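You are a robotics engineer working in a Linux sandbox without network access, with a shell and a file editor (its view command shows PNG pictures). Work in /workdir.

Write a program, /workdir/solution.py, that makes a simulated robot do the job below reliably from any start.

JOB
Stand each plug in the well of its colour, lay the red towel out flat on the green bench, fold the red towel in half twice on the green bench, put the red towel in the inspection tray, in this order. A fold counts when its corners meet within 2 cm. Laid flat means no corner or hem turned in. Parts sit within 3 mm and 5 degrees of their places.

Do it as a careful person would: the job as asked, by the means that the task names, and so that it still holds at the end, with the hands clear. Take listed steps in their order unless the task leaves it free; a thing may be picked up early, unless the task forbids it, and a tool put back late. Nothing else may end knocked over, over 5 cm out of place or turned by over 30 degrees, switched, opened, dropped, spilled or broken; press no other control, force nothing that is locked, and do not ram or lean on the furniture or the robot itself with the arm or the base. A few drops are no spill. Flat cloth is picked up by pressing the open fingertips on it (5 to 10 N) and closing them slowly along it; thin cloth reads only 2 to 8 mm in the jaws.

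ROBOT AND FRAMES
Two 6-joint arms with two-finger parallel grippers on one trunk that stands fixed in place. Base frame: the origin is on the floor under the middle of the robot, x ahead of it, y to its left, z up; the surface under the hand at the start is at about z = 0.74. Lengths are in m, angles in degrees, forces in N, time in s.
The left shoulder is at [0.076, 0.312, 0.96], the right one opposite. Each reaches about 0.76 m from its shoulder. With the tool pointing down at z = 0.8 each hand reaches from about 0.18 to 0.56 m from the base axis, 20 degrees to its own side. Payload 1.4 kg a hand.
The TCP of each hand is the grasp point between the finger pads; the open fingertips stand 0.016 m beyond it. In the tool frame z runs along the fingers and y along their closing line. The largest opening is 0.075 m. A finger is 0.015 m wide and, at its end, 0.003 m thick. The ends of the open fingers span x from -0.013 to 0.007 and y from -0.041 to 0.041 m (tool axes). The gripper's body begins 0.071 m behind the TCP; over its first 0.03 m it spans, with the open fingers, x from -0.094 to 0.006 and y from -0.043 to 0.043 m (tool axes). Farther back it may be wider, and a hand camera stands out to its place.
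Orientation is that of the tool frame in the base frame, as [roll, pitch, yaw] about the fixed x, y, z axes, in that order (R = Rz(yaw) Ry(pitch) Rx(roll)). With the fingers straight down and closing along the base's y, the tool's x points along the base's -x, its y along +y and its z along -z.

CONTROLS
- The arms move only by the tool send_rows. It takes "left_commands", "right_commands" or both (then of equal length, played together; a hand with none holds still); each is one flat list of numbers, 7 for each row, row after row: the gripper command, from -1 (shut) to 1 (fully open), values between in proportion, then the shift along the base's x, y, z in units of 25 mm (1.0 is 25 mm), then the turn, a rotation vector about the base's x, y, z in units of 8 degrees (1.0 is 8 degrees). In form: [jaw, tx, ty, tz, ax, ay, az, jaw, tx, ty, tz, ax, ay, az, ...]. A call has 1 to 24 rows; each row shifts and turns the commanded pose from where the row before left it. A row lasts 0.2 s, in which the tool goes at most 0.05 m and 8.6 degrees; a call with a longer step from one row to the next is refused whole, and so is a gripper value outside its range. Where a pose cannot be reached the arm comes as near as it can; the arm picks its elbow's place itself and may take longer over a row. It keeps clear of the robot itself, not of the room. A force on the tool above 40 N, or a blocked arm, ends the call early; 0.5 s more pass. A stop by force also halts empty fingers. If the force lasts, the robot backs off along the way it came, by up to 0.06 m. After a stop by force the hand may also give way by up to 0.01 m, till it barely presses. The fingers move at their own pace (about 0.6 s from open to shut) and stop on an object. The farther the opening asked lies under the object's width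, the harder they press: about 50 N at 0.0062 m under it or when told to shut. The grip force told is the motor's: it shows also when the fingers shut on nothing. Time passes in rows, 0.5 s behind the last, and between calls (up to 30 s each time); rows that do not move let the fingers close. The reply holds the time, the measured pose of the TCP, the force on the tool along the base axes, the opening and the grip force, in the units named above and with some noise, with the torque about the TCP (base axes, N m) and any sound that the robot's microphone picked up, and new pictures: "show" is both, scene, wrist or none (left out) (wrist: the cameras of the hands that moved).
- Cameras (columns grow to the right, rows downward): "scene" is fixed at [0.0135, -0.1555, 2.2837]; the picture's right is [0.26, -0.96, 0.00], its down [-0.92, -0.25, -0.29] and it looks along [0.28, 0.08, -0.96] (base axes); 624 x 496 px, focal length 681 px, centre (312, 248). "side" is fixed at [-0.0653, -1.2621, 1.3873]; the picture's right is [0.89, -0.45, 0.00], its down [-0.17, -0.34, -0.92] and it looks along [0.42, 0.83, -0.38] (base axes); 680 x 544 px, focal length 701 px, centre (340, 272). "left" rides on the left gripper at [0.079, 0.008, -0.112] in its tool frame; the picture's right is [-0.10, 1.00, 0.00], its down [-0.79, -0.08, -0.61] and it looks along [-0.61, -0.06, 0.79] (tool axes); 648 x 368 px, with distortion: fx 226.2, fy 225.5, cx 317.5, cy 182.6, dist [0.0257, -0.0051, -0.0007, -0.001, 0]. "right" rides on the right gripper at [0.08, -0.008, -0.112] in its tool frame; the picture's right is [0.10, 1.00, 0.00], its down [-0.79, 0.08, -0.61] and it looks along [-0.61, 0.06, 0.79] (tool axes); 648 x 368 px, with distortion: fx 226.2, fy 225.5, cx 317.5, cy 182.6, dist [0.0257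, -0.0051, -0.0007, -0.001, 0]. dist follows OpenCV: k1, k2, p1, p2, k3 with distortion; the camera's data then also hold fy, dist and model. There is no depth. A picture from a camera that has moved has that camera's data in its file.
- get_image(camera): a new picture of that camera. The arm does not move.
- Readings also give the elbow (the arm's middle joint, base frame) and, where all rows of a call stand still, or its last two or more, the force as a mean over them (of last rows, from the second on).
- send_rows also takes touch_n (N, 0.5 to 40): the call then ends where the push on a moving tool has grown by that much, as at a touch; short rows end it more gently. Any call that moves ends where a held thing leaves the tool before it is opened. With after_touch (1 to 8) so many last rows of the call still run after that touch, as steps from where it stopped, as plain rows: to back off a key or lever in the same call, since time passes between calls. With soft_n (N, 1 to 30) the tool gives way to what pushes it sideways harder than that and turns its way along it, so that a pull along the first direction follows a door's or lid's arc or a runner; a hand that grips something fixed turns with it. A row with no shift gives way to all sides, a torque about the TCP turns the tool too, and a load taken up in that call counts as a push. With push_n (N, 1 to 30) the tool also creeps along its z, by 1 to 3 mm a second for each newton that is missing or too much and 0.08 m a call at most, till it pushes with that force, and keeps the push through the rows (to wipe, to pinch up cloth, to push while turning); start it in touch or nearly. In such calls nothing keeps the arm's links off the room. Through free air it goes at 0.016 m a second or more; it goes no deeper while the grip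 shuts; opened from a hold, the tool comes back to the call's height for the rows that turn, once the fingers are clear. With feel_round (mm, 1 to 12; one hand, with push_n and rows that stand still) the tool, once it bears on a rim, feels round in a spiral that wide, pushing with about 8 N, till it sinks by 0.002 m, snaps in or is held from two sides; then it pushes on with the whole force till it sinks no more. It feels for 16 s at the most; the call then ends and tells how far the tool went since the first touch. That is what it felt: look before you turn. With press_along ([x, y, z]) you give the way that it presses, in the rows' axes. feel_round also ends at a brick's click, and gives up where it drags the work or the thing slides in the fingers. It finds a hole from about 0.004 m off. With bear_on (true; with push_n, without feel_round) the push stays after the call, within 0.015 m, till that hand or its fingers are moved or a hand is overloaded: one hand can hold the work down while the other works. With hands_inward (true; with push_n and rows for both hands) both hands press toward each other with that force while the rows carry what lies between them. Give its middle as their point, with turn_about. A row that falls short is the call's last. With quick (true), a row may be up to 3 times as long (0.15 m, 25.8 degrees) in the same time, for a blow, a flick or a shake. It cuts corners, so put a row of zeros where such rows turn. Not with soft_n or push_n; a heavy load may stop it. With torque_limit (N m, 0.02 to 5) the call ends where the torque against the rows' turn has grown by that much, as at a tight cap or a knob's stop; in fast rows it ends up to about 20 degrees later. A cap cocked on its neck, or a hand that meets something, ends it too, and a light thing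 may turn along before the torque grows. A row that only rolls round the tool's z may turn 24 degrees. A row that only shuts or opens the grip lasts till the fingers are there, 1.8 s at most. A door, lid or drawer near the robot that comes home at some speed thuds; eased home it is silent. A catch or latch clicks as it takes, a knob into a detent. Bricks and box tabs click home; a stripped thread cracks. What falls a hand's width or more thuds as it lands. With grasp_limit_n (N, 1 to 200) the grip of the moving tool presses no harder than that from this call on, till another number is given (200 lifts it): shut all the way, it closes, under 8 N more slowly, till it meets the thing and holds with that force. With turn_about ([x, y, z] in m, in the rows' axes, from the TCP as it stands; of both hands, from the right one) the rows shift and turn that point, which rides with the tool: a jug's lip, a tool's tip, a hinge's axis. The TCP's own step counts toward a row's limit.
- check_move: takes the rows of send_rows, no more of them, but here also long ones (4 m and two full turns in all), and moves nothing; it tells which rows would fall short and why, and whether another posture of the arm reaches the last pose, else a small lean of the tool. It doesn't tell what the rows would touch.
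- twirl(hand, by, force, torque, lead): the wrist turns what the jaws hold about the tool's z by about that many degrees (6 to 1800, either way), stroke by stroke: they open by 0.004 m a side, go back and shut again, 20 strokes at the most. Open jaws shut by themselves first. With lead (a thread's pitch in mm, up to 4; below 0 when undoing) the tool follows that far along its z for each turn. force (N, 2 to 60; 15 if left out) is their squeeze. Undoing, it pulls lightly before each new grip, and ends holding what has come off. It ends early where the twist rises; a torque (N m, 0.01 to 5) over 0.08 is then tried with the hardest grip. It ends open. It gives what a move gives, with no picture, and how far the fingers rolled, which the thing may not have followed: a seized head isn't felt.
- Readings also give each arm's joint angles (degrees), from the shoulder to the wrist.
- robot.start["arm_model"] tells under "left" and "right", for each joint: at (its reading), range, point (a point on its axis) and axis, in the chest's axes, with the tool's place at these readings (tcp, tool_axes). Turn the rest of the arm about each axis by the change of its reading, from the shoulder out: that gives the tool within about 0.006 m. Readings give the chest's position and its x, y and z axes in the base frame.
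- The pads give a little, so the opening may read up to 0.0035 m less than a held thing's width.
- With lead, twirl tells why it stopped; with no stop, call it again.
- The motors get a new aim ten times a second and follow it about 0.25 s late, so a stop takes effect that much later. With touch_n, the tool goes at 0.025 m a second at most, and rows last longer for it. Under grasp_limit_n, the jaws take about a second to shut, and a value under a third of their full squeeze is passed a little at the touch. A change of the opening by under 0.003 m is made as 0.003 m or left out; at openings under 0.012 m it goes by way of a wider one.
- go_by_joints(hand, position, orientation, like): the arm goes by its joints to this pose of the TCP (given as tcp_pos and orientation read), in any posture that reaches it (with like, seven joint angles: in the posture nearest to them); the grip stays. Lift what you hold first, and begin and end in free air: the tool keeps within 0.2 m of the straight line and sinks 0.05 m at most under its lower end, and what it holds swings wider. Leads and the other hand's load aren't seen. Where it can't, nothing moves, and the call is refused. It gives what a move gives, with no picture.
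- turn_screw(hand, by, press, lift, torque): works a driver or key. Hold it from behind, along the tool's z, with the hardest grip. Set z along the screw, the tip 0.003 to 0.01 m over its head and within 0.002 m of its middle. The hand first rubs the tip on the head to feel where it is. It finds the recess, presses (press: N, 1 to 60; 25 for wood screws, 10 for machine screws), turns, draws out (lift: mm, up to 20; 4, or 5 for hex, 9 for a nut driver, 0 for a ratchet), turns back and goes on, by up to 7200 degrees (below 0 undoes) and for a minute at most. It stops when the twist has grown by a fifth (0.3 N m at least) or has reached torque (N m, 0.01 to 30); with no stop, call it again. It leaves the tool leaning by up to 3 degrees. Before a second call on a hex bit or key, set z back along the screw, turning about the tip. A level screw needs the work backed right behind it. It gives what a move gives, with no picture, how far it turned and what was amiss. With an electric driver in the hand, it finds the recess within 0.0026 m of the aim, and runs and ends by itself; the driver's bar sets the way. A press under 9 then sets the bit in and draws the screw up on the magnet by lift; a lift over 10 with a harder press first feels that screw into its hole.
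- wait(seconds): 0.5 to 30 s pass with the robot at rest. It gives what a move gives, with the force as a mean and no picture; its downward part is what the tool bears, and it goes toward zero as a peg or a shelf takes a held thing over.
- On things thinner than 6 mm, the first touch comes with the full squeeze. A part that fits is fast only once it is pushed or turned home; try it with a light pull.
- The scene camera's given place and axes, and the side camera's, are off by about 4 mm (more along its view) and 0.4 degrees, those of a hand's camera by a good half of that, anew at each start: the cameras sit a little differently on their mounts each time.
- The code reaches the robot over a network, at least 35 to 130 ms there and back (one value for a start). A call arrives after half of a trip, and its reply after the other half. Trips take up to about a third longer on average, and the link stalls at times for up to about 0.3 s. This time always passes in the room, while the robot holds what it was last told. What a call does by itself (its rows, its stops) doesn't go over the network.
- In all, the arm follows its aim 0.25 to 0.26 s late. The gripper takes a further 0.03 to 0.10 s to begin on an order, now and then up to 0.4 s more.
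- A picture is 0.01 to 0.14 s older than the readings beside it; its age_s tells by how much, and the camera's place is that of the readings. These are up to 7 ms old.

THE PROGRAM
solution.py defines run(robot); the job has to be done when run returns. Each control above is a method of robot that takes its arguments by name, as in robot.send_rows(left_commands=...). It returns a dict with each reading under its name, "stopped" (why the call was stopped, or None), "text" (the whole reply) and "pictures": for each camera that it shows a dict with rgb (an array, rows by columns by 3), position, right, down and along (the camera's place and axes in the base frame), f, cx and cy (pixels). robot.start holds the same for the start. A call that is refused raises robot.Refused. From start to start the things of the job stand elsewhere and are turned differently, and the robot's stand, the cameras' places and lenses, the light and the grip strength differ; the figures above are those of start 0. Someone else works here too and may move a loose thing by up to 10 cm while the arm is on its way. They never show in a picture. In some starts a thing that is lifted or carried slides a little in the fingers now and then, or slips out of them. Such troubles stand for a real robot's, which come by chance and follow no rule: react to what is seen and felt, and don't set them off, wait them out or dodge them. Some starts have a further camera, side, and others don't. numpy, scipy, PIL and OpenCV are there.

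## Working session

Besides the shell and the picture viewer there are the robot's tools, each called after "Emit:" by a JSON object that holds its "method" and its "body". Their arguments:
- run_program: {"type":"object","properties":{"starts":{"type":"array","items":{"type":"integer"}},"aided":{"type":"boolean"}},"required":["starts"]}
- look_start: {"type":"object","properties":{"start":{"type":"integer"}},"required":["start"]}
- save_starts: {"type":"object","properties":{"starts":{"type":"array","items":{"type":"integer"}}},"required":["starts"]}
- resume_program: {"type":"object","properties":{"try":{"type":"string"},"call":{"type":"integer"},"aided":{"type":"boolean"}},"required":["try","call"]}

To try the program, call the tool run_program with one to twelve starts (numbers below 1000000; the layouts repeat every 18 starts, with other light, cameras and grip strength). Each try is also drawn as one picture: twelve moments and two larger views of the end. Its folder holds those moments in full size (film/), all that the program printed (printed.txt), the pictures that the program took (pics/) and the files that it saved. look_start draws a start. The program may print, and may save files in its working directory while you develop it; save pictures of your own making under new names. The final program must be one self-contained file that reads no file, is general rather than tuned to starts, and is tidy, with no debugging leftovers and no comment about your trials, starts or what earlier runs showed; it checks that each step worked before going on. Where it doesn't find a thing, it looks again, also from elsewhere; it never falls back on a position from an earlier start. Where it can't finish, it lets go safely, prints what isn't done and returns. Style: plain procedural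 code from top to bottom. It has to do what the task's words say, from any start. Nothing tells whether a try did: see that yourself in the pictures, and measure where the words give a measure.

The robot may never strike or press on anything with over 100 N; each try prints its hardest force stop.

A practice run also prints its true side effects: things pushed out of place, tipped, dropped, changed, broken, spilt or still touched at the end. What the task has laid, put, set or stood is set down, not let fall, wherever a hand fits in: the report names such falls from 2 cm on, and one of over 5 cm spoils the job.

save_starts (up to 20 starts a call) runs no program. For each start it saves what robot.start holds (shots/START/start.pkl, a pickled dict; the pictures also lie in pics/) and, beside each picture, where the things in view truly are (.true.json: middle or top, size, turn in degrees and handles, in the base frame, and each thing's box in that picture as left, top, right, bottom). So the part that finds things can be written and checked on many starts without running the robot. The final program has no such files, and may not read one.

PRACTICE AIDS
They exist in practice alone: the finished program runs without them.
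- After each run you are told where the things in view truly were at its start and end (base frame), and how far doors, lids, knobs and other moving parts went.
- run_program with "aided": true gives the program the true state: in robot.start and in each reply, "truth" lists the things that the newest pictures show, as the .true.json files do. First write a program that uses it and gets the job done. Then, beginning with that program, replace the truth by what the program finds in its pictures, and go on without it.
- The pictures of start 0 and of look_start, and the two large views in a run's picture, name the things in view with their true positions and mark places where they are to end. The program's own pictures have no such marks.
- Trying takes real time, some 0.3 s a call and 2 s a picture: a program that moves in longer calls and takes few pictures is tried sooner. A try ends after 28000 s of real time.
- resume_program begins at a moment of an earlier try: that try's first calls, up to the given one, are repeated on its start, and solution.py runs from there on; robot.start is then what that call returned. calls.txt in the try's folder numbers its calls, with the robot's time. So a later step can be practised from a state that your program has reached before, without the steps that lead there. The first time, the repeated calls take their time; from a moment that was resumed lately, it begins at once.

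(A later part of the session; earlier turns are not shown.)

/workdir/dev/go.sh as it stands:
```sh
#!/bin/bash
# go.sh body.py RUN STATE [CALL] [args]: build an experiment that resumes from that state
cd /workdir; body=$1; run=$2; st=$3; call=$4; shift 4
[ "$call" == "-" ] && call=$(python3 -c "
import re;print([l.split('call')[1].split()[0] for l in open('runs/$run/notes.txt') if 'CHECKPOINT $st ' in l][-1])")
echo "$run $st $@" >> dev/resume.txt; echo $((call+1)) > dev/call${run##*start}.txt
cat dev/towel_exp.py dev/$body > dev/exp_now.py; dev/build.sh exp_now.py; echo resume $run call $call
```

```bash
cd /workdir; cat src/62_plug_moves.py; cat dev/last.sh dev/two.sh dev/tl.sh
```

```text
# ---------------------------------------------------------------- finding the plugs

def loose_colours(job):
    return [colour for colour in COLOURS if colour not in job.seated]


def lost_colours(job):
    return [colour for colour in COLOURS if colour not in job.plugs]


def look_at_bench(job):
    """A picture from above with both arms out of the way; it renews what is known of the rack and the towel."""
    points = map_points()[::20, ::20].reshape(-1, 3)
    for hand in 2 * HANDS:
        park(job, hand, points[np.all(np.abs(points[:, :2]) < BENCH_HALF, 1)])
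    view = scene_view(job)
    rack = find_rack(view)
    if rack is not None and max(length(well_place(rack, c) - well_place(job.rack, c)) for c in COLOURS) > 0.003:
        job.rack = rack
        for colour in job.seated:
            job.plugs[colour].foot = well_place(rack, colour) + WELL_FLOOR * EZ
    red = blobs(grown(shrunk(top_view(view, view.red, 0.015) > 0.5, 2), 2))
    job.towel_map = red[0] if red else np.zeros(map_points().shape[:2], bool)
    return view


def viewpoints(job, target):
    """Poses from which a hand's camera sees a place from above, each from another side than those before."""
    options, sights = [], []
    for hand, turn, lean, back in itertools.product(HANDS, range(-135, 136, 45), (10, 30, 50), (0.14, 0.22)):
        out = heading(target - arm_base(job, hand))
        for toward in (out, out + np.radians(turn)):
            axes = tool_axes(out + np.radians(turn), np.radians(lean), toward)
            place = at_height(target, 0.04) - back * axes[:, 2]
            q = motor_joints(job, hand, place, axes)
            if slack(q) > 4 and room(job, hand, q) > 0.02:
                sight = unit(target - place - axes @ job.arms[hand].mount_place)
                options.append(Record(hand=hand, place=place, axes=axes, q=q, sight=sight, cost=3 * back + 1.5 * sight[2]))
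    while options:
        apart = lambda option: min([length(option.sight - sight) for sight in sights] + [0.7])
        best = min(options, key=lambda option: option.cost - 3 * apart(option)
                   + 0.1 * np.abs(option.q - read_joints(job, option.hand)).max())
        sights.append(best.sight)
        options = [option for option in options if apart(option) > 0.25]
        yield best


def note_plug(job, colour, fit):
    """Keep where a plug was found, and whether that is in its well."""
    if fit.up[2] > np.cos(np.radians(14)):
        fit.foot, fit.up = handle_middle(fit) - GRIP_HEIGHT * EZ, EZ
        ground = float(tray_height(job, fit.foot))
        fit.foot[2] = min([ground] + [WELL_FLOOR] * (ground == RACK_TOP), key=lambda floor: abs(floor - fit.foot[2]))
        if length(fit.foot - well_place(job.rack, colour) - WELL_FLOOR * EZ) < 0.005:
            job.seated.add(colour)
    job.plugs[colour] = fit


def inspect(job, target, count=3):
    """Look at a place from several sides for the plugs that are lost."""
    views = []
    for point in itertools.islice(viewpoints(job, target), count):
        if not lost_colours(job):
            break
        travel(job, point.hand, point.place, point.axes, rest=1)
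        views.append(hand_view(job, point.hand))
        for colour in lost_colours(job):
            fits = filter(None, (plug_in_two(job, (earlier, views[-1]), colour, target) for earlier in views[:-1]))
            fit = max(fits, key=lambda fit: fit.score, default=None)
            check_plug(job, colour, fit)  #DEV
            if fit and fit.score > 0.52 and all(length(handle_middle(fit) - handle_middle(other)) > 0.012
                                                for other in job.plugs.values()):
                note_plug(job, colour, fit)


def search_plugs(job, everywhere):
    """Look for the lost plugs where the scene camera shows their colours and round the towel; then, if so told, all over."""
    view = look_at_bench(job)
    leads = [fit.foot for lying in (False, True) for fit in plugs_in(job, view, lost_colours(job), lying).values()]
    if job.towel_map.any():
        leads.append(at_height(map_place(np.argwhere(job.towel_map).mean(0)), 0.0))
    if everywhere:
        leads += [at_height(job.rack, 0.0)] + [np.array([x, y, 0.0]) for x in (-0.25, 0.0) for y in (0.32, 0.0, -0.32)]
    for i, lead in enumerate(leads):
        if all(length(lead - earlier) > 0.05 for earlier in leads[:i]):
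            inspect(job, lead)


# ---------------------------------------------------------------- standing the plugs in their wells

def drift(job, hand, view):
    """How far the tool, as its camera finds it, is from where the arm's model has it."""
    return view.tool[0] - pose(job, hand)[0]


def settle(job, hand, place, axes):
    """Take out the last millimetres that friction leaves."""
    for _ in range(3):
        if length(pose(job, hand)[0] - place) < 0.0008:
            break
        move(job, {hand: [(place, axes)]}, rest=1)


def refit_plug(view, colour, plug):
    """Where a view shows a plug that is about where it was, or None. A flat sight says little about the distance."""
    middle = handle_middle(plug)
    fit = fit_plug([view], colour, [*middle, np.arccos(plug.up[2]), heading(plug.up)], [0.016, 0.016, 0, 0, 0.3 * (plug.up[2] < 1)])
    sight = unit(middle - view.place)
    away = unit(at_height(sight, 0.0))
    fit.foot = fit.foot - away * ((handle_middle(fit) - middle) @ away) * ramp(-sight[2], 0.6, 0.1)
    return fit if fit.score > 0.4 and length(handle_middle(fit) - middle) < 0.012 else None


def take_plug(job, colour, hold):
    """Look at the plug closely, grip its handle and lift it. Returns its foot in the tool frame, or None."""
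    hand, plug = hold.hand, job.plugs.pop(colour)
    job.arms[hand].opening = PLUG_OPENING
    travel(job, hand, grip_place(colour, plug.foot, plug.up, hold.axes) + 0.06 * EZ, hold.axes, rest=1)
    view = hand_view(job, hand)
    fit = refit_plug(view, colour, plug) or (plug if colour in job.confirmed else None)
    job.confirmed.discard(colour)
    check_plug(job, colour, fit)  #DEV
    if fit is None:
        return None
    foot, axes = fit.foot - drift(job, hand, view), rotation(EZ * (heading(fit.up) - heading(plug.up)) * (plug.up[2] < 1)) @ hold.axes
    place = grip_place(colour, foot, fit.up, axes)
    move(job, {hand: [(place + 0.032 * EZ, axes)]}, speed=0.08, rest=1)
    settle(job, hand, place + 0.032 * EZ, axes)
    if move(job, {hand: [(place, axes)]}, speed=0.04, rest=1, touch_n=TOUCH):
        settle(job, hand, place, axes)
    if pose(job, hand)[0][2] - place[2] < 0.008:
        set_jaws(job, hand, 0.0, rows=2)
    place, held = pose(job, hand)
    state(job, hand, "gripped")  #DEV
    width = job.reply[hand + "_grip_width"]
    if not 0.009 < width < (0.016 if fit.up[2] < 1 else 0.019):
        set_jaws(job, hand, PLUG_OPENING)
        shift(job, hand, 0.07 * EZ)
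        if fit.up[2] < 0.3 and abs(width + 0.001 - 2 * FOOT_RADIUS[colour]) < 0.002:
            # The jaws met the foot: the plug lies the other way round.
            job.plugs[colour] = Record(foot=at_height(fit.foot + PLUG_TOP * fit.up, fit.foot[2]), up=fit.up * [-1, -1, 1])
        return None
    job.arms[hand].least_width = 0.007
    shift(job, hand, CARRY_RISE * EZ, speed=0.10)
    return held.T @ (foot - place) * [1, 0, 1]


def carry_plug(job, hold, grip, foot):
    """Bring the held plug over a place, at the height that clears the other things."""
    travel(job, hold.hand, at_height(foot, CARRY_RISE) - hold.axes @ grip, hold.axes, height=0.08, rest=1)


def release_plug(job, hand):
    set_jaws(job, hand, PLUG_OPENING, rows=2)
    shift(job, hand, 0.06 * EZ, speed=0.08, rest=1)


def set_plug_down(job, colour, hold, grip):
    carry_plug(job, hold, grip, hold.foot)
    place = hold.foot - hold.axes @ grip
    move(job, {hold.hand: [(place + 0.02 * EZ, hold.axes)]}, speed=0.08, rest=1)
    move(job, {hold.hand: [(place - 0.008 * EZ, hold.axes)]}, speed=0.025, rest=1, touch_n=TOUCH)
    state(job, hold.hand, "set down", pose(job, hold.hand)[0] - place)  #DEV
    release_plug(job, hold.hand)
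    job.plugs[colour] = Record(foot=hold.foot, up=hold.up)


def well_in_view(job, view, colour):
    """The middle of a well's floor as this view shows it; None if the rack isn't where it was."""
    edges = lambda change: [rack_edges(job.rack + change), well_edges(job.rack + change, loose_colours(job))]
    change, _, agreeing = fit_edges(lambda _: view, edges, np.diag([0.002, 0.002, 0.012]) ** 2, (5, 3, 2))
    note("  rack", agreeing, change * 1000)  #DEV
    return well_place(job.rack + change, colour) + WELL_FLOOR * EZ if agreeing >= 18 else None


def insert_plug(job, colour, hold, grip):
    """Lower the held plug into its well and let go; if it won't go in, keep it and return False."""
    hand, axes, well, depth = hold.hand, hold.axes, hold.foot, RACK_TOP - WELL_FLOOR
    carry_plug(job, hold, grip, well)
    if well_in_view(job, hand_view(job, hand), colour) is None:
        return False
    for attempt in range(4):
        above = well - axes @ grip + (depth + 0.011) * EZ
        move(job, {hand: [(above, axes)]}, speed=0.08, rest=1)
        settle(job, hand, above, axes)
        view = hand_view(job, hand)
        seen = well_in_view(job, view, colour)
        well = well if seen is None else seen
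        tcp, held = view.tool
        fit = fit_foot(view, colour, tcp + held @ grip, EZ, np.array([0.0025, 0.001, 0.001 if attempt else 0.002]))
        check_held(job, hand, colour, view, grip, fit)  #DEV
        grip = held.T @ (fit.foot - tcp) if fit.score > 0.8 else grip
        place = well - held @ grip - drift(job, hand, view)
        settle(job, hand, at_height(place, above[2]), axes)
        move(job, {hand: [(place - 0.002 * EZ, axes)]}, speed=0.025, rest=1, touch_n=TOUCH)
        left = pose(job, hand)[0][2] - place[2]
        state(job, hand, "down", (pose(job, hand)[0] - place) * 1000)  #DEV
        if left > depth / 2 and attempt > 0:
            send(job, {hand: [[jaw(job, hand), 0, 0, 0, 0, 0, 0]] * 3}, push_n=8, feel_round=5, press_along=[0, 0, -1])
            state(job, hand, "felt", (pose(job, hand)[0] - place) * 1000, job.reply["text"][-200:])  #DEV
        if pose(job, hand)[0][2] - place[2] < depth / 2:
            release_plug(job, hand)
            return True
        grip = grip - held.T @ EZ * np.clip(left - depth, -0.002, 0.008)
        shift(job, hand, 0.025 * EZ, speed=0.05)
    return False


def shows_seated(job, view, colour):
    well = well_place(job.rack, colour) + WELL_FLOOR * EZ
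    fit = fit_plug([view], colour, [*well + GRIP_HEIGHT * EZ, 0, 0], [0.008, 0.008, 0, 0, 0])
    check_plug(job, colour, fit, well)  #DEV
    return fit.score > 0.33 and length(fit.foot - well) < 0.006


def move_plug(job, colour, plan):
    """Carry out a plan, and look for the plug again if it isn't where it should be."""
    where = plan.take.foot
    try:
        grip = take_plug(job, colour, plan.take)
        job.tries[colour] += grip is None or plan.last
        if grip is not None and not plan.last:
            set_plug_down(job, colour, plan.put, grip)
        elif grip is not None and insert_plug(job, colour, plan.put, grip):
            where = plan.put.foot
            if shows_seated(job, hand_view(job, plan.put.hand), colour):
                note_plug(job, colour, Record(foot=where, up=EZ))
        elif grip is not None:
            set_plug_down(job, colour, plan.take, grip)
            look_at_bench(job)
    except Slipped:
        note("SLIPPED", colour)  #DEV
        where = at_height(pose(job, plan.take.hand)[0], 0.0)
        set_jaws(job, plan.take.hand, PLUG_OPENING)
    if colour not in job.plugs:
        inspect(job, where)
        if colour in job.plugs and length(job.plugs[colour].foot - plan.take.foot) < 0.008:
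            job.confirmed.add(colour)


def next_plug(job):
    """The colour of the plug that is easiest to take and a plan for it, or None."""
    def effort(colour):
        plug = job.plugs[colour]
        takes = ways_to_hold(job, surroundings(job, colour), colour, plug.foot, plug.up, HOLDS, range(0, 360, 45))
        return min([take.cost for take in takes.values()] + [30]) + 2 * job.tries[colour]

    for colour in sorted((colour for colour in loose_colours(job) if colour in job.plugs), key=effort):
        plan = plan_plug(job, colour)
        if plan is not None:
            note("PLAN", colour, plan.take.hand, plan.cost, plan.take.foot, plan.take.up, plan.put.foot, np.degrees(np.arcsin(-plan.take.axes[2, 0])))  #DEV
            return colour, plan
    return None


def seat_plugs(job):
    view = look_at_bench(job)
    for colour, fit in plugs_in(job, view, lost_colours(job)).items():
        if fit.score > 0.6:
            note_plug(job, colour, fit)
    if lost_colours(job):
        search_plugs(job, everywhere=False)
    stuck = 0
    for _ in range(40):
        choice = next_plug(job)
        if choice is not None:
            move_plug(job, *choice)
        elif not loose_colours(job) or stuck == 3:
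            break
        else:
            stuck += 1
            uncovered = move_towel_aside(job) if stuck > 1 else None
            if uncovered is not None:
                inspect(job, uncovered)
            search_plugs(job, everywhere=True)
    if loose_colours(job):
        raise Trouble("not in their wells: the %s plugs" % ", ".join(loose_colours(job)))
#!/bin/bash
# notes of the newest runs (n back), without view lines
cd /workdir; for r in $(ls runs | tail -${1:-1}); do echo == $r; grep -v "\] view\|  tip \|STOP.*changed by as much" runs/$r/notes.txt | cut -c1-${2:-200}; done
#!/bin/bash
# two.sh N cams size first: one row of crops for each of the last N runs
cd /workdir; for k in $(seq $1 -1 1); do python3 dev/tw.py $k $2 12 $3 $4 >/dev/null; cp dev/a.png /tmp/row$k.png; done
python3 -c "
import cv2,numpy as np
R=[cv2.imread('/tmp/row%d.png'%k) for k in range($1,0,-1)]; w=max(r.shape[1] for r in R)
cv2.imwrite('dev/a.png',np.vstack([np.pad(r,((0,0),(0,w-r.shape[1]),(0,0))) for r in R]))"
#!/bin/bash
# compact towel log of runs matching a prefix
cd /workdir; for r in $(ls runs | grep "^$1"); do echo -n "$r: "; python3 - runs/$r/notes.txt <<'P'
import sys,re
L=open(sys.argv[1]).read().split('\n'); k=[i for i,l in enumerate(L) if 'CHECKPOINT plugs' in l]; L=L[k[0] if k else 0:]
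o=[]
for l in L:
    if 'CHECKPOINT' in l: o.append('<%s@%s>'%(l.split()[2],l.split()[4]))
    elif ' TOWEL ' in l and ('look' in l or ' end ' in l or 'laid' in l): o.append(l.split()[2][:4]+'='+re.search(r'open (\S+)',l).group(1))
    elif 'pinched' in l: o.append('p%s%.1f'%(l.split()[2][0],1000*float(re.search(r' w (\S+)',l).group(1))))
    elif 'taut' in l: o.append('taut%.3f'%float(l.split()[3]))
    elif 'DRAG' in l: o.append('DRAG')
    elif 'BY HEM' in l: o.append('HEM')
    elif 'SLIPPED' in l or 'STOP' in l and 'changed by as much' not in l or 'moved None' in l: o.append(l[l.index(']')+1:][:40])
print(' '.join(o))
P
done
```

```bash
cd /workdir; dev/go.sh t13_body.py 039_start5 f2 420 slide=34 rev=1; cat dev/t43.py | head -40; cat dev/t30.py | head -30
```

```text
2431 solution.py
resume 039_start5 call 420
from t41 import *
def corner_plan(job,mid,yaw,rev,verbose=False,op=0.04,take=0.028,insets=(0.014,0.020)):
    around=surroundings(job); way=direction(yaw)*(1 if rev else -1); end=mid-0.176*way; across=direction(yaw+np.pi/2)
    pts=[end+(take-op/2)*way+across*sg*(0.088-i) for sg,i in zip((1,-1),insets)]
    hs=[pleat_holds(job,around,h,p,way,op) for h,p in zip(HANDS,pts)]
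    if verbose: print([[(int(np.degrees(wrapped(x.yaw))),lean(x.axes),round(float(x.cost),1)) for x in h] for h in hs])
    m=(pts[0]+pts[1])/2+op/2*way; total=0.352-take-0.03
    stops=[at_height(m+total*(1-np.cos(a))/2*way,0.014+0.11*np.sin(a)) for a in np.radians([25,50,70,90,110,130,155,180])]
    return best_carry(job,list(itertools.product(*hs)),way,stops)
if __name__=='__main__':
  for st in map(int,sys.argv[1:]):
    job=fake_job(st); job.seated=set(COLOURS); H=towel_home(job); print(st,H,job.leaflet.foot,[arm_base(job,h)[:2] for h in HANDS])
    for dx in (-0.015,0.0):
      for yaw in (0,):
        for rev in (0,1): print('  ',dx,yaw,rev,sc(job,corner_plan(job,H+dx*EX,np.radians(yaw),rev,dx==0)))
from lib import *
def fake_job(st):
    d=pickle.load(open(f'../shots/{st}/start.pkl','rb'))
    job=new_job(Record(start=d)); job.robot=FakeRobot(d['pictures']); find_bench(job); v=scene_view(job); job.leaflet=find_leaflet(v) if st!=15 else None; job.rack=np.array([-0.261,-0.29,0])
    job.towel_map=blobs(top_view(v,v.red,0.02)>0.5)[0]&False
    job.plugs={c:Record(foot=well_place(job.rack,c)+WELL_FLOOR*EZ,up=EZ) for c in COLOURS}
    return job
if __name__=='__main__':
 for st in (0,6,14,17,4,15):
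  job=fake_job(st); print('layout',st,[arm_base(job,h)[:2] for h in HANDS])
  for holder in HANDS:
    c=other_hand(holder)
    for x,y in ((-0.15,0.05),(-0.15,0.15),(-0.05,0.05),(-0.05,0.15),(-0.25,0.1)):
        top=np.array([x,y,0.61]); P=eased(job,holder,*upright(job,holder,top,heading(top-arm_base(job,holder))))
        if P is None: print('  ',holder,x,y,'no hold'); continue
        hb=arm_balls(job,holder,motor_joints(job,holder,*P),0.01); ok=[]
        for yaw in range(-180,180,15):
            R=tool_axes(np.radians(yaw),np.radians(85)); good=99
            for back,z in ((0.14,0.20),(0.14,0.30),(-0.03,0.15),(-0.03,0.36),(0.06,0.15)):
                q=motor_joints(job,c,np.array([x,y,z])-back*R[:,2],R); b=arm_balls(job,c,q)
                good=min(good,slack(q),1000*room(job,c,q,other=hb),1000*((b[0][:,2]-b[1]).min()))
            if good>3: ok.append((yaw,round(good)))
        print('  ',holder,x,y,'lean',round(np.degrees(np.arccos(-P[1][2,2]))),ok)
```

Emit:
{"method": "resume_program", "body": {"try": "039_start5", "call": 420, "aided": true}}

```text
start 5: the program ran to its end; ended at 749 s after 42 calls; force stops 0; side effects: none; picture: runs/050_start5/film.png
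truly, at the start (base frame, m): white setting plug middle [0.359, 0.187, 0.768], turned -33.0 degrees; yellow setting plug middle [0.316, 0.2, 0.768], turned -112.0 degrees; orange setting plug middle [0.542, 0.149, 0.768], turned 27.0 degrees; green setting plug middle [0.463, 0.13, 0.768], turned -95.0 degrees; blue setting plug middle [0.477, 0.247, 0.768], turned -91.0 degrees; black setting plug middle [0.356, 0.131, 0.768], turned -125.0 degrees; red towel middle [0.462, -0.087, 0.76], its own corners [[0.484, -0.096, 0.741], [0.523, -0.2, 0.755], [0.392, -0.033, 0.741], [0.467, 0.024, 0.741]], 21% lying open; green bench top [0.598, -0.18, 0.74], turned -90.0 degrees; inspection tray top [0.497, -0.47, 0.744], turned -90.0 degrees; inspection tray middle [0.458, -0.47, 0.752], turned -90.0 degrees
truly, at the end (base frame, m): white setting plug middle [0.344, -0.368, 0.776], turned -136.0 degrees; yellow setting plug middle [0.344, -0.408, 0.776], turned -105.0 degrees; orange setting plug middle [0.344, -0.448, 0.776], turned -92.0 degrees; green setting plug middle [0.344, -0.488, 0.776], turned 58.0 degrees; blue setting plug middle [0.344, -0.528, 0.776], turned 134.0 degrees; black setting plug middle [0.344, -0.568, 0.776], turned -46.0 degrees; red towel middle [0.544, 0.004, 0.745], its own corners [[0.61, -0.09, 0.742], [0.611, -0.082, 0.741], [0.614, -0.074, 0.769], [0.638, -0.078, 0.756]], 27% lying open; green bench top [0.598, -0.18, 0.74], turned -90.0 degrees; inspection tray top [0.497, -0.47, 0.744], turned -90.0 degrees; inspection leaflet middle [0.795, -0.274, 0.873], turned -98.0 degrees
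```

```bash
cd /workdir; dev/last.sh 1 230; python3 dev/tw.py 1 side,scene 4 380 0 >/dev/null; ls runs/050_start5/pics | head -30
```

```text
== 050_start5
[425]   wrong 0.0
[431] slide 0.8378 {'left': np.float64(0.0029079850016679593)}
[432] slid left [-0.149  0.188  0.023] F [-1.3, -0.2, 8.3] w 0.0704 0.1 
[437] TOWEL look [ 0.016  0.087  0.007  0.017  0.095  0.001 -0.336  0.122  0.001 -0.334  0.116  0.001] open 0.5 top 0.015 gaps [ 10. 354. 351. 354. 352.   6.]
[438] CHECKPOINT c0 call 438 clock 713.9
[438] plan 15.9774 [(array([-0.313,  0.271,  0.   ]), -94, array([-0.039, -0.498, -0.866])), (array([-0.323,  0.133,  0.   ]), 86, array([ 0.048,  0.614, -0.788]))] [0.003 0.177 0.014]
[452] shut left [-0.293  0.265  0.019] F [-3.6, 1.0, 9.3] w 0.0026 34.9 
[452] shut right [-0.301  0.137  0.017] F [-2.5, -1.3, 8.9] w 0.0024 35.5 
[453] TOWEL shut [ 0.012  0.09   0.006  0.013  0.097  0.001 -0.312  0.131  0.001 -0.309  0.131  0.001] open 0.45 top 0.025 gaps [  9. 327. 324. 327. 324.   3.]
[456] top left [-0.144  0.255  0.135] F [-4.3, -0.6, -0.5] w 0.0026 35.2 
[456] top right [-0.153  0.119  0.132] F [-2.7, 1.1, -1.5] w 0.002 34.4 
[457] TOWEL top [ 0.012  0.089  0.007  0.013  0.097  0.001 -0.167  0.116  0.121 -0.154  0.106  0.118] open 0.3 top 0.134 gaps [ 10. 214. 200. 217. 204.  17.]
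[458] laid left [0.002 0.244 0.028] F [1.1, -1.8, 1.5] w 0.0024 35.0 
[458] laid right [-0.002  0.112  0.029] F [-4.8, -0.3, 1.6] w 0.0022 34.5 
[459] TOWEL laid [ 0.012  0.089  0.003  0.013  0.097  0.001 -0.015  0.109  0.019 -0.004  0.099  0.016] open 0.24 top 0.029 gaps [ 8. 37. 23. 35. 23. 15.]
[462] TOWEL end [0.012 0.09  0.002 0.013 0.098 0.001 0.016 0.106 0.029 0.04  0.102 0.016] open 0.27 top 0.035 gaps [ 8. 32. 34. 29. 31. 28.]
475_side.json
475_side.png
477_scene.json
477_scene.png
480_left.json
480_left.png
492_scene.json
492_scene.png
493_side.json
493_side.png
496_left.json
496_left.png
499_right.json
499_right.png
508_side.json
508_side.png
509_left.json
509_left.png
510_right.json
510_right.png
512_side.json
512_side.png
514_side.json
514_side.png
517_side.json
517_side.png
```

View /workdir/dev/a.png

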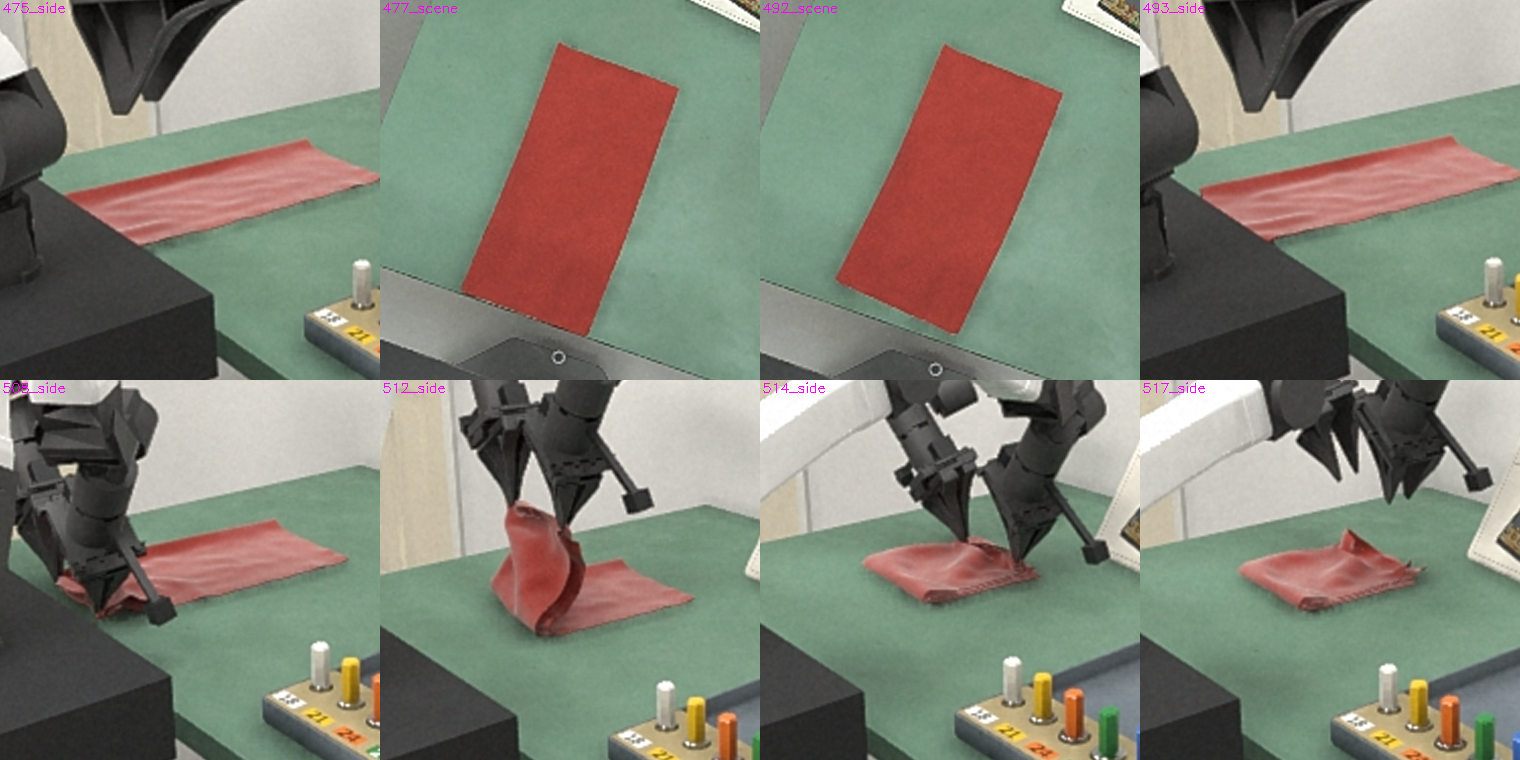

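```bash
cd /workdir; cat dev/t12_body.py; tail -12 dev/resume.txt; for r in 044 045 046 047; do echo == $r; grep -h "TOWEL\|shut\|pinch" runs/${r}_start5/notes.txt | cut -c1-190; done; grep -h "TOWEL\|pinch" runs/036_start5/notes.txt | cut -c1-190 | head
```

```text
def shots(job,tag,wrist=False):
    side_shot(job,True); towel_truth(job,tag)
    if wrist: [job.robot.get_image(camera=h) for h in HANDS]
def run(robot):
    job,args=resume(robot); A=dict(a.split('=') for a in args); g=lambda k,d: float(A.get(k,d))
    towel=towel_in(scene_view(job)); around=surroundings(job); sides=fold_sides(towel,1)
    ahead=unit(np.cross(sides[0].tip-sides[1].tip,EZ)); op=g('op',60)/1000; insets=g('inl',20)/1000,g('inr',20)/1000; sh=g('sh',4)/1000; push=g('push',5)
    kind=A.get('kind','pleat'); start=lay_lane(job,TOWEL_SIDE)[1]
    if kind=='pleat':
        choices=list(itertools.product(*(pleat_holds(job,around,h,s.tip+i*s.inward-sh*ahead,ahead,op) for h,s,i in zip(HANDS,sides,insets))))
        depth=(TOWEL_SIDE-op)/2; creeps={h:np.zeros(3) for h in HANDS}; way=EX
    else:
        choices=list(itertools.product(*(pleat_holds(job,around,h,s.tip+(i-op/2)*s.inward-sh*ahead,s.inward,op) for h,s,i in zip(HANDS,sides,insets))))
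        depth=TOWEL_SIDE/2-0.012; creeps={h:s.inward*g('creep',0.5) for h,s in zip(HANDS,sides)}; way=EY
    stops=((0.0,depth+0.035),(0.0,depth+0.012),(0.05,depth-0.012),(0.17,0.04),(g('go',210)/1000,0.02),(g('go',210)/1000,0.012))
    if A.get('lay')=='low': stops=((0.0,depth+0.035),(0.0,depth+0.012),(0.05,depth-0.012),(0.16,0.04),(0.19,0.012),(g('go',250)/1000,0.010))
    L=g('L',170)/1000
    if A.get('lay')=='brush': stops=((0.0,L+0.03),(0.01,L+0.008),(0.09,L-0.02),(0.20,0.06),(0.235,0.02),(g('go',250)/1000,0.012))
    stops=[at_height(start+gone*EX,height) for gone,height in stops]
    plan=best_carry(job,choices,way,stops)
    note('plan',plan.cost,[(h.point,round(np.degrees(wrapped(h.yaw))),h.axes[:,2]) for h in plan.holds])
    poses={}
    for hold in plan.holds:
        place,axes=hold_pose(hold); job.arms[hold.hand].opening=op
        travel(job,hold.hand,place+0.06*EZ+0.045*unit(place-towel.middle)*[1,1,0],axes,beside=bool(poses),rest=1)
        poses[hold.hand]=place-at_height(drift(job,hold.hand,hand_view(job,hold.hand)),0.0),axes
    press(job,poses,push)
    widths=np.r_[np.arange(op,0.008,-g('step',6)/1000),0,0]
    send(job,{h:[[2*w/FULL_OPEN-1,*job.frame@creeps[h]*-c/0.025,0,0,0] for w,c in zip(widths[1:],np.diff(widths))] for h in HANDS},push_n=push,press_along=[0,0,-1])
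    set_jaws(job,HANDS,0.0,grasp_limit_n=g('grip',40)); [state(job,h,'shut') for h in HANDS]
    for hold in plan.holds: hold.point=tip(job,hold.hand)
    shots(job,'shut',bool(g('wrist',0)))
    for hold,side in zip(plan.holds,(-1,1)): hold.axes=rotation(EX*side*np.radians(g('out',0)))@hold.axes
    if g('out',0): move(job,{h.hand:[(at_height(h.point,0.03)-TIP*h.axes[:,2],h.axes)] for h in plan.holds},speed=0.05,rest=1)
    span=length(plan.holds[0].point-plan.holds[1].point)+g('extra',0)/1000
    keys=carry_keys(plan.holds,way,stops,span)
    lead(job,{h:keys[h][:3] for h in HANDS},speed=0.08,rest=5); [state(job,h,'hang') for h in HANDS]; shots(job,'hang')
    lead(job,{h:keys[h][3:] for h in HANDS},speed=0.08,rest=1); shots(job,'laid')
    set_jaws(job,HANDS,0.02,rows=2); ends={h:pose(job,h) for h in HANDS}
    move(job,{h:[(p+g('wipe',25)/1000*EX+r*EZ,a) for r in (0.0,0.10)] for h,(p,a) in ends.items()},speed=0.06); shots(job,'end')
038_start5 f2 2 force
039_start5 f2 kind=pleat
039_start5 f2 kind=pleat
039_start5 f2 kind=edge op=40 inl=28 inr=32 sh=8 wipe=0
039_start5 f2 kind=edge op=40 inl=28 inr=32 sh=8 wipe=0 out=25 extra=6
039_start5 f2 kind=pleat sh=9 inl=16 inr=24
039_start5 f2 kind=pleat sh=9 inl=16 inr=24 op=60 push=10 lay=low
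039_start5 f2 kind=pleat sh=9 inl=16 inr=24 op=42 push=8 lay=low go=220 wipe=15
039_start5 f2 kind=pleat sh=9 inl=16 inr=24 op=60 push=10 lay=brush
039_start5 f2 short=30
039_start5 f2 short=30 slide=18 rev=1 inl=10 inr=16
039_start5 f2 slide=34 rev=1
== 044
[438] shut left [-0.172  0.246  0.02 ] F [-0.4, -0.7, 6.5] w 0.0031 34.7 
[438] shut right [-0.177  0.126  0.018] F [-1.6, -1.2, 5.7] w 0.0036 35.8 
[439] TOWEL shut [-0.019  0.091  0.006 -0.018  0.099  0.001 -0.324  0.105  0.001 -0.301  0.098  0.001] open 0.42 top 0.025 gaps [  9. 305. 282. 306. 283.  24.]
[444] TOWEL hang [-0.303  0.097  0.016 -0.317  0.106  0.012 -0.327  0.098  0.023 -0.331  0.094  0.046] open 0.07 top 0.195 gaps [17. 25. 41. 17. 39. 24.]
[447] TOWEL laid [-0.216  0.095  0.001 -0.23   0.103  0.001 -0.249  0.092  0.001 -0.227  0.087  0.005] open 0.22 top 0.035 gaps [16. 33. 14. 22. 17. 23.]
[450] TOWEL end [-0.221  0.098  0.001 -0.235  0.107  0.001 -0.255  0.099  0.001 -0.235  0.094  0.005] open 0.26 top 0.03 gaps [17. 34. 15. 22. 14. 21.]
== 045
[437] shut left [-0.173  0.241  0.019] F [-1.2, 1.1, 9.7] w 0.0031 36.1 
[437] shut right [-0.175  0.127  0.017] F [1.3, -1.6, 11.5] w 0.0041 35.7 
[438] TOWEL shut [-0.016  0.093  0.006 -0.015  0.101  0.001 -0.321  0.107  0.001 -0.316  0.102  0.001] open 0.41 top 0.031 gaps [  9. 305. 300. 306. 301.   7.]
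[441] TOWEL hang [-0.286  0.104  0.014 -0.312  0.108  0.009 -0.32   0.111  0.021 -0.32   0.106  0.034] open 0.08 top 0.189 gaps [27. 35. 39. 15. 26. 14.]
[444] TOWEL laid [-0.207  0.095  0.001 -0.227  0.111  0.001 -0.219  0.103  0.002 -0.212  0.098  0.001] open 0.23 top 0.034 gaps [26. 14.  6. 11. 20.  9.]
[447] TOWEL end [-0.187  0.092  0.001 -0.208  0.108  0.001 -0.199  0.1    0.002 -0.193  0.095  0.001] open 0.25 top 0.031 gaps [26. 14.  7. 12. 20.  8.]
== 046
[437] shut left [-0.175  0.245  0.019] F [-2.2, 1.4, 9.8] w 0.0024 35.6 
[437] shut right [-0.178  0.125  0.017] F [1.1, -0.4, 11.2] w 0.0043 36.1 
[438] TOWEL shut [-0.028  0.079  0.005 -0.008  0.097  0.001 -0.326  0.104  0.001 -0.322  0.099  0.001] open 0.44 top 0.029 gaps [ 27. 299. 295. 318. 314.   6.]
[441] TOWEL hang [-0.3    0.082  0.022 -0.314  0.098  0.003 -0.319  0.102  0.03  -0.32   0.098  0.041] open 0.08 top 0.199 gaps [29. 29. 32. 28. 38. 12.]
[444] TOWEL laid [-0.253  0.091  0.001 -0.27   0.111  0.001 -0.245  0.111  0.004 -0.24   0.105  0.003] open 0.25 top 0.03 gaps [26. 22. 19. 25. 31.  8.]
[447] TOWEL end [-0.254  0.091  0.001 -0.271  0.111  0.001 -0.245  0.111  0.004 -0.24   0.106  0.003] open 0.27 top 0.031 gaps [26. 22. 21. 26. 31.  7.]
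== 047
[436] shut left [-0.17   0.241  0.019] F [-1.2, 2.5, 10.3] w 0.0031 35.6 
[436] shut right [-0.174  0.127  0.018] F [-1.5, -1.3, 9.9] w 0.0037 37.7 
[437] TOWEL shut [-0.014  0.093  0.006 -0.013  0.101  0.001 -0.319  0.104  0.001 -0.292  0.096  0.001] open 0.41 top 0.031 gaps [  9. 305. 278. 306. 279.  28.]
[440] TOWEL hang [-0.288  0.097  0.032 -0.317  0.101  0.026 -0.322  0.105  0.039 -0.322  0.102  0.06 ] open 0.08 top 0.211 gaps [30. 36. 44. 14. 34. 21.]
[443] TOWEL laid [-0.208  0.089  0.001 -0.225  0.102  0.001 -0.213  0.098  0.003 -0.19   0.092  0.003] open 0.23 top 0.032 gaps [21. 10. 18. 13. 36. 24.]
[446] TOWEL end [-0.194  0.089  0.001 -0.211  0.102  0.001 -0.199  0.098  0.004 -0.177  0.092  0.003] open 0.26 top 0.029 gaps [21. 11. 17. 13. 35. 23.]
[363] pinched left [-0.162  0.333  0.018] F [-0.3, -0.8, 6.4] w 0.0024 35.2  [-0.188  0.663  1.351] [0.336 2.146 1.614]
[363] pinched right [-0.157  0.005  0.016] F [-2.5, 0.0, 6.1] w 0.0022 35.1  [ 0.346 -0.189  0.085] [ 3.162 -1.654  0.246]
[370] TOWEL hanging [-0.329  0.011  0.033 -0.314  0.009  0.032 -0.312  0.365  0.037 -0.316  0.36   0.037] open 0.07 top 0.211 sides [0.349 0.015 0.356 0.006]
[373] TOWEL laid [-0.264  0.007  0.006 -0.256  0.007  0.001 -0.256  0.363  0.001 -0.263  0.36   0.001] open 0.48 top 0.028 sides [0.353 0.009 0.356 0.008]
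[376] TOWEL free [-0.264  0.008  0.007 -0.256  0.007  0.001 -0.256  0.362  0.001 -0.263  0.36   0.001] open 0.49 top 0.015 sides [0.352 0.01  0.355 0.007]
[381] TOWEL f1 [-0.264  0.008  0.007 -0.256  0.007  0.001 -0.256  0.362  0.001 -0.263  0.36   0.001] open 0.49 top 0.015 sides [0.352 0.01  0.355 0.007]
[384] TOWEL comb [-0.264  0.008  0.007 -0.256  0.007  0.001 -0.256  0.362  0.001 -0.263  0.36   0.001] open 0.49 top 0.015 sides [0.352 0.01  0.355 0.007]
[393] pinched right [-0.173  0.187  0.017] F [-1.7, -2.1, 6.9] w 0.0046 36.0  [ 0.601 -0.232  0.62 ] [1.096 1.765 0.408]
[397] TOWEL hanging [-0.272  0.177  0.023 -0.231  0.199  0.006 -0.274  0.21   0.022 -0.279  0.212  0.028] open 0.09 top 0.198 sides [0.036 0.05  0.047 0.008]
[400] TOWEL laid [-0.295  0.072  0.001 -0.228  0.087  0.001 -0.283  0.101  0.001 -0.285  0.101  0.002] open 0.24 top 0.044 sides [0.031 0.069 0.057 0.002]
```

```bash
cd /workdir; cat dev/tw.py; python3 - <<'P'
import cv2,numpy as np
r='runs/050_start5/pics/'
a=cv2.imread(r+'509_left.png'); b=cv2.imread(r+'510_right.png')
c=cv2.imread(r+'517_side.png'); d=cv2.imread(r+'514_side.png')
def crop(im):
    m=(im[...,2].astype(int)-im[...,1]>50)&(abs(im[...,0].astype(int)-im[...,1])<20); y,x=np.nonzero(m); cx,cy=int(np.median(x)),int(np.median(y))
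    return cv2.resize(im[cy-46:cy+46,cx-81:cx+81],(648,368),interpolation=cv2.INTER_CUBIC)
z=lambda im: cv2.resize(im[130:314,160:484],(648,368),interpolation=cv2.INTER_CUBIC)
cv2.imwrite('dev/a.png',np.vstack([np.hstack([z(a),z(b)]),np.hstack([crop(d),crop(c)])]))
P
```

```text
# tw.py RUN [cams] [cols] [size] [first] [last]: crops round the red towel
import cv2,glob,sys,numpy as np,os
a=sys.argv[1:]+[None]*6
r=a[0] if '_' in a[0] else sorted(os.listdir('/workdir/runs'))[-int(a[0])]; pat=a[1] or 'side,scene,left,right'; cols=int(a[2] or 6); S=int(a[3] or 250)
fs=sorted((f for p in pat.split(',') for f in glob.glob(f'/workdir/runs/{r}/pics/*{p}.png') if '/000_' not in f),key=lambda f:int(os.path.basename(f).split('_')[0]))
fs=fs[int(a[4] or 0):int(a[5]) if a[5] else None]; ims=[]
for f in fs:
    i=cv2.imread(f); g=i.astype(np.float32); red=(g[...,2]-g[...,1]-np.abs(g[...,1]-g[...,0]))/(g.sum(2)+30)>0.13
    n,l,st,_=cv2.connectedComponentsWithStats(cv2.morphologyEx(red.astype(np.uint8),cv2.MORPH_CLOSE,np.ones((9,9))))
    if n>1:
        x,y,w,h,_=st[1+np.argmax(st[1:,4])]; s=max(w,h,150)*1.25; c=(x+w/2,y+h/2)
    else: s=max(i.shape[:2]); c=(i.shape[1]/2,i.shape[0]/2)
    k=S/s; o=cv2.warpAffine(cv2.GaussianBlur(i,(0,0),max(0.01,0.35/k if k<1 else 0.01)),np.array([[k,0,S/2-k*c[0]],[0,k,S/2-k*c[1]]]),(S,S),flags=cv2.INTER_CUBIC)
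    cv2.putText(o,os.path.basename(f)[:-4],(2,12),0,0.45,(255,0,255),1); ims.append(o)
cols=min(cols,len(ims)); out=np.zeros((-(-len(ims)//cols)*S,cols*S,3),np.uint8)
for k,i in enumerate(ims): out[k//cols*S:(k//cols+1)*S,k%cols*S:(k%cols+1)*S]=i
cv2.imwrite('/workdir/dev/a.png',out); print(len(ims))
```

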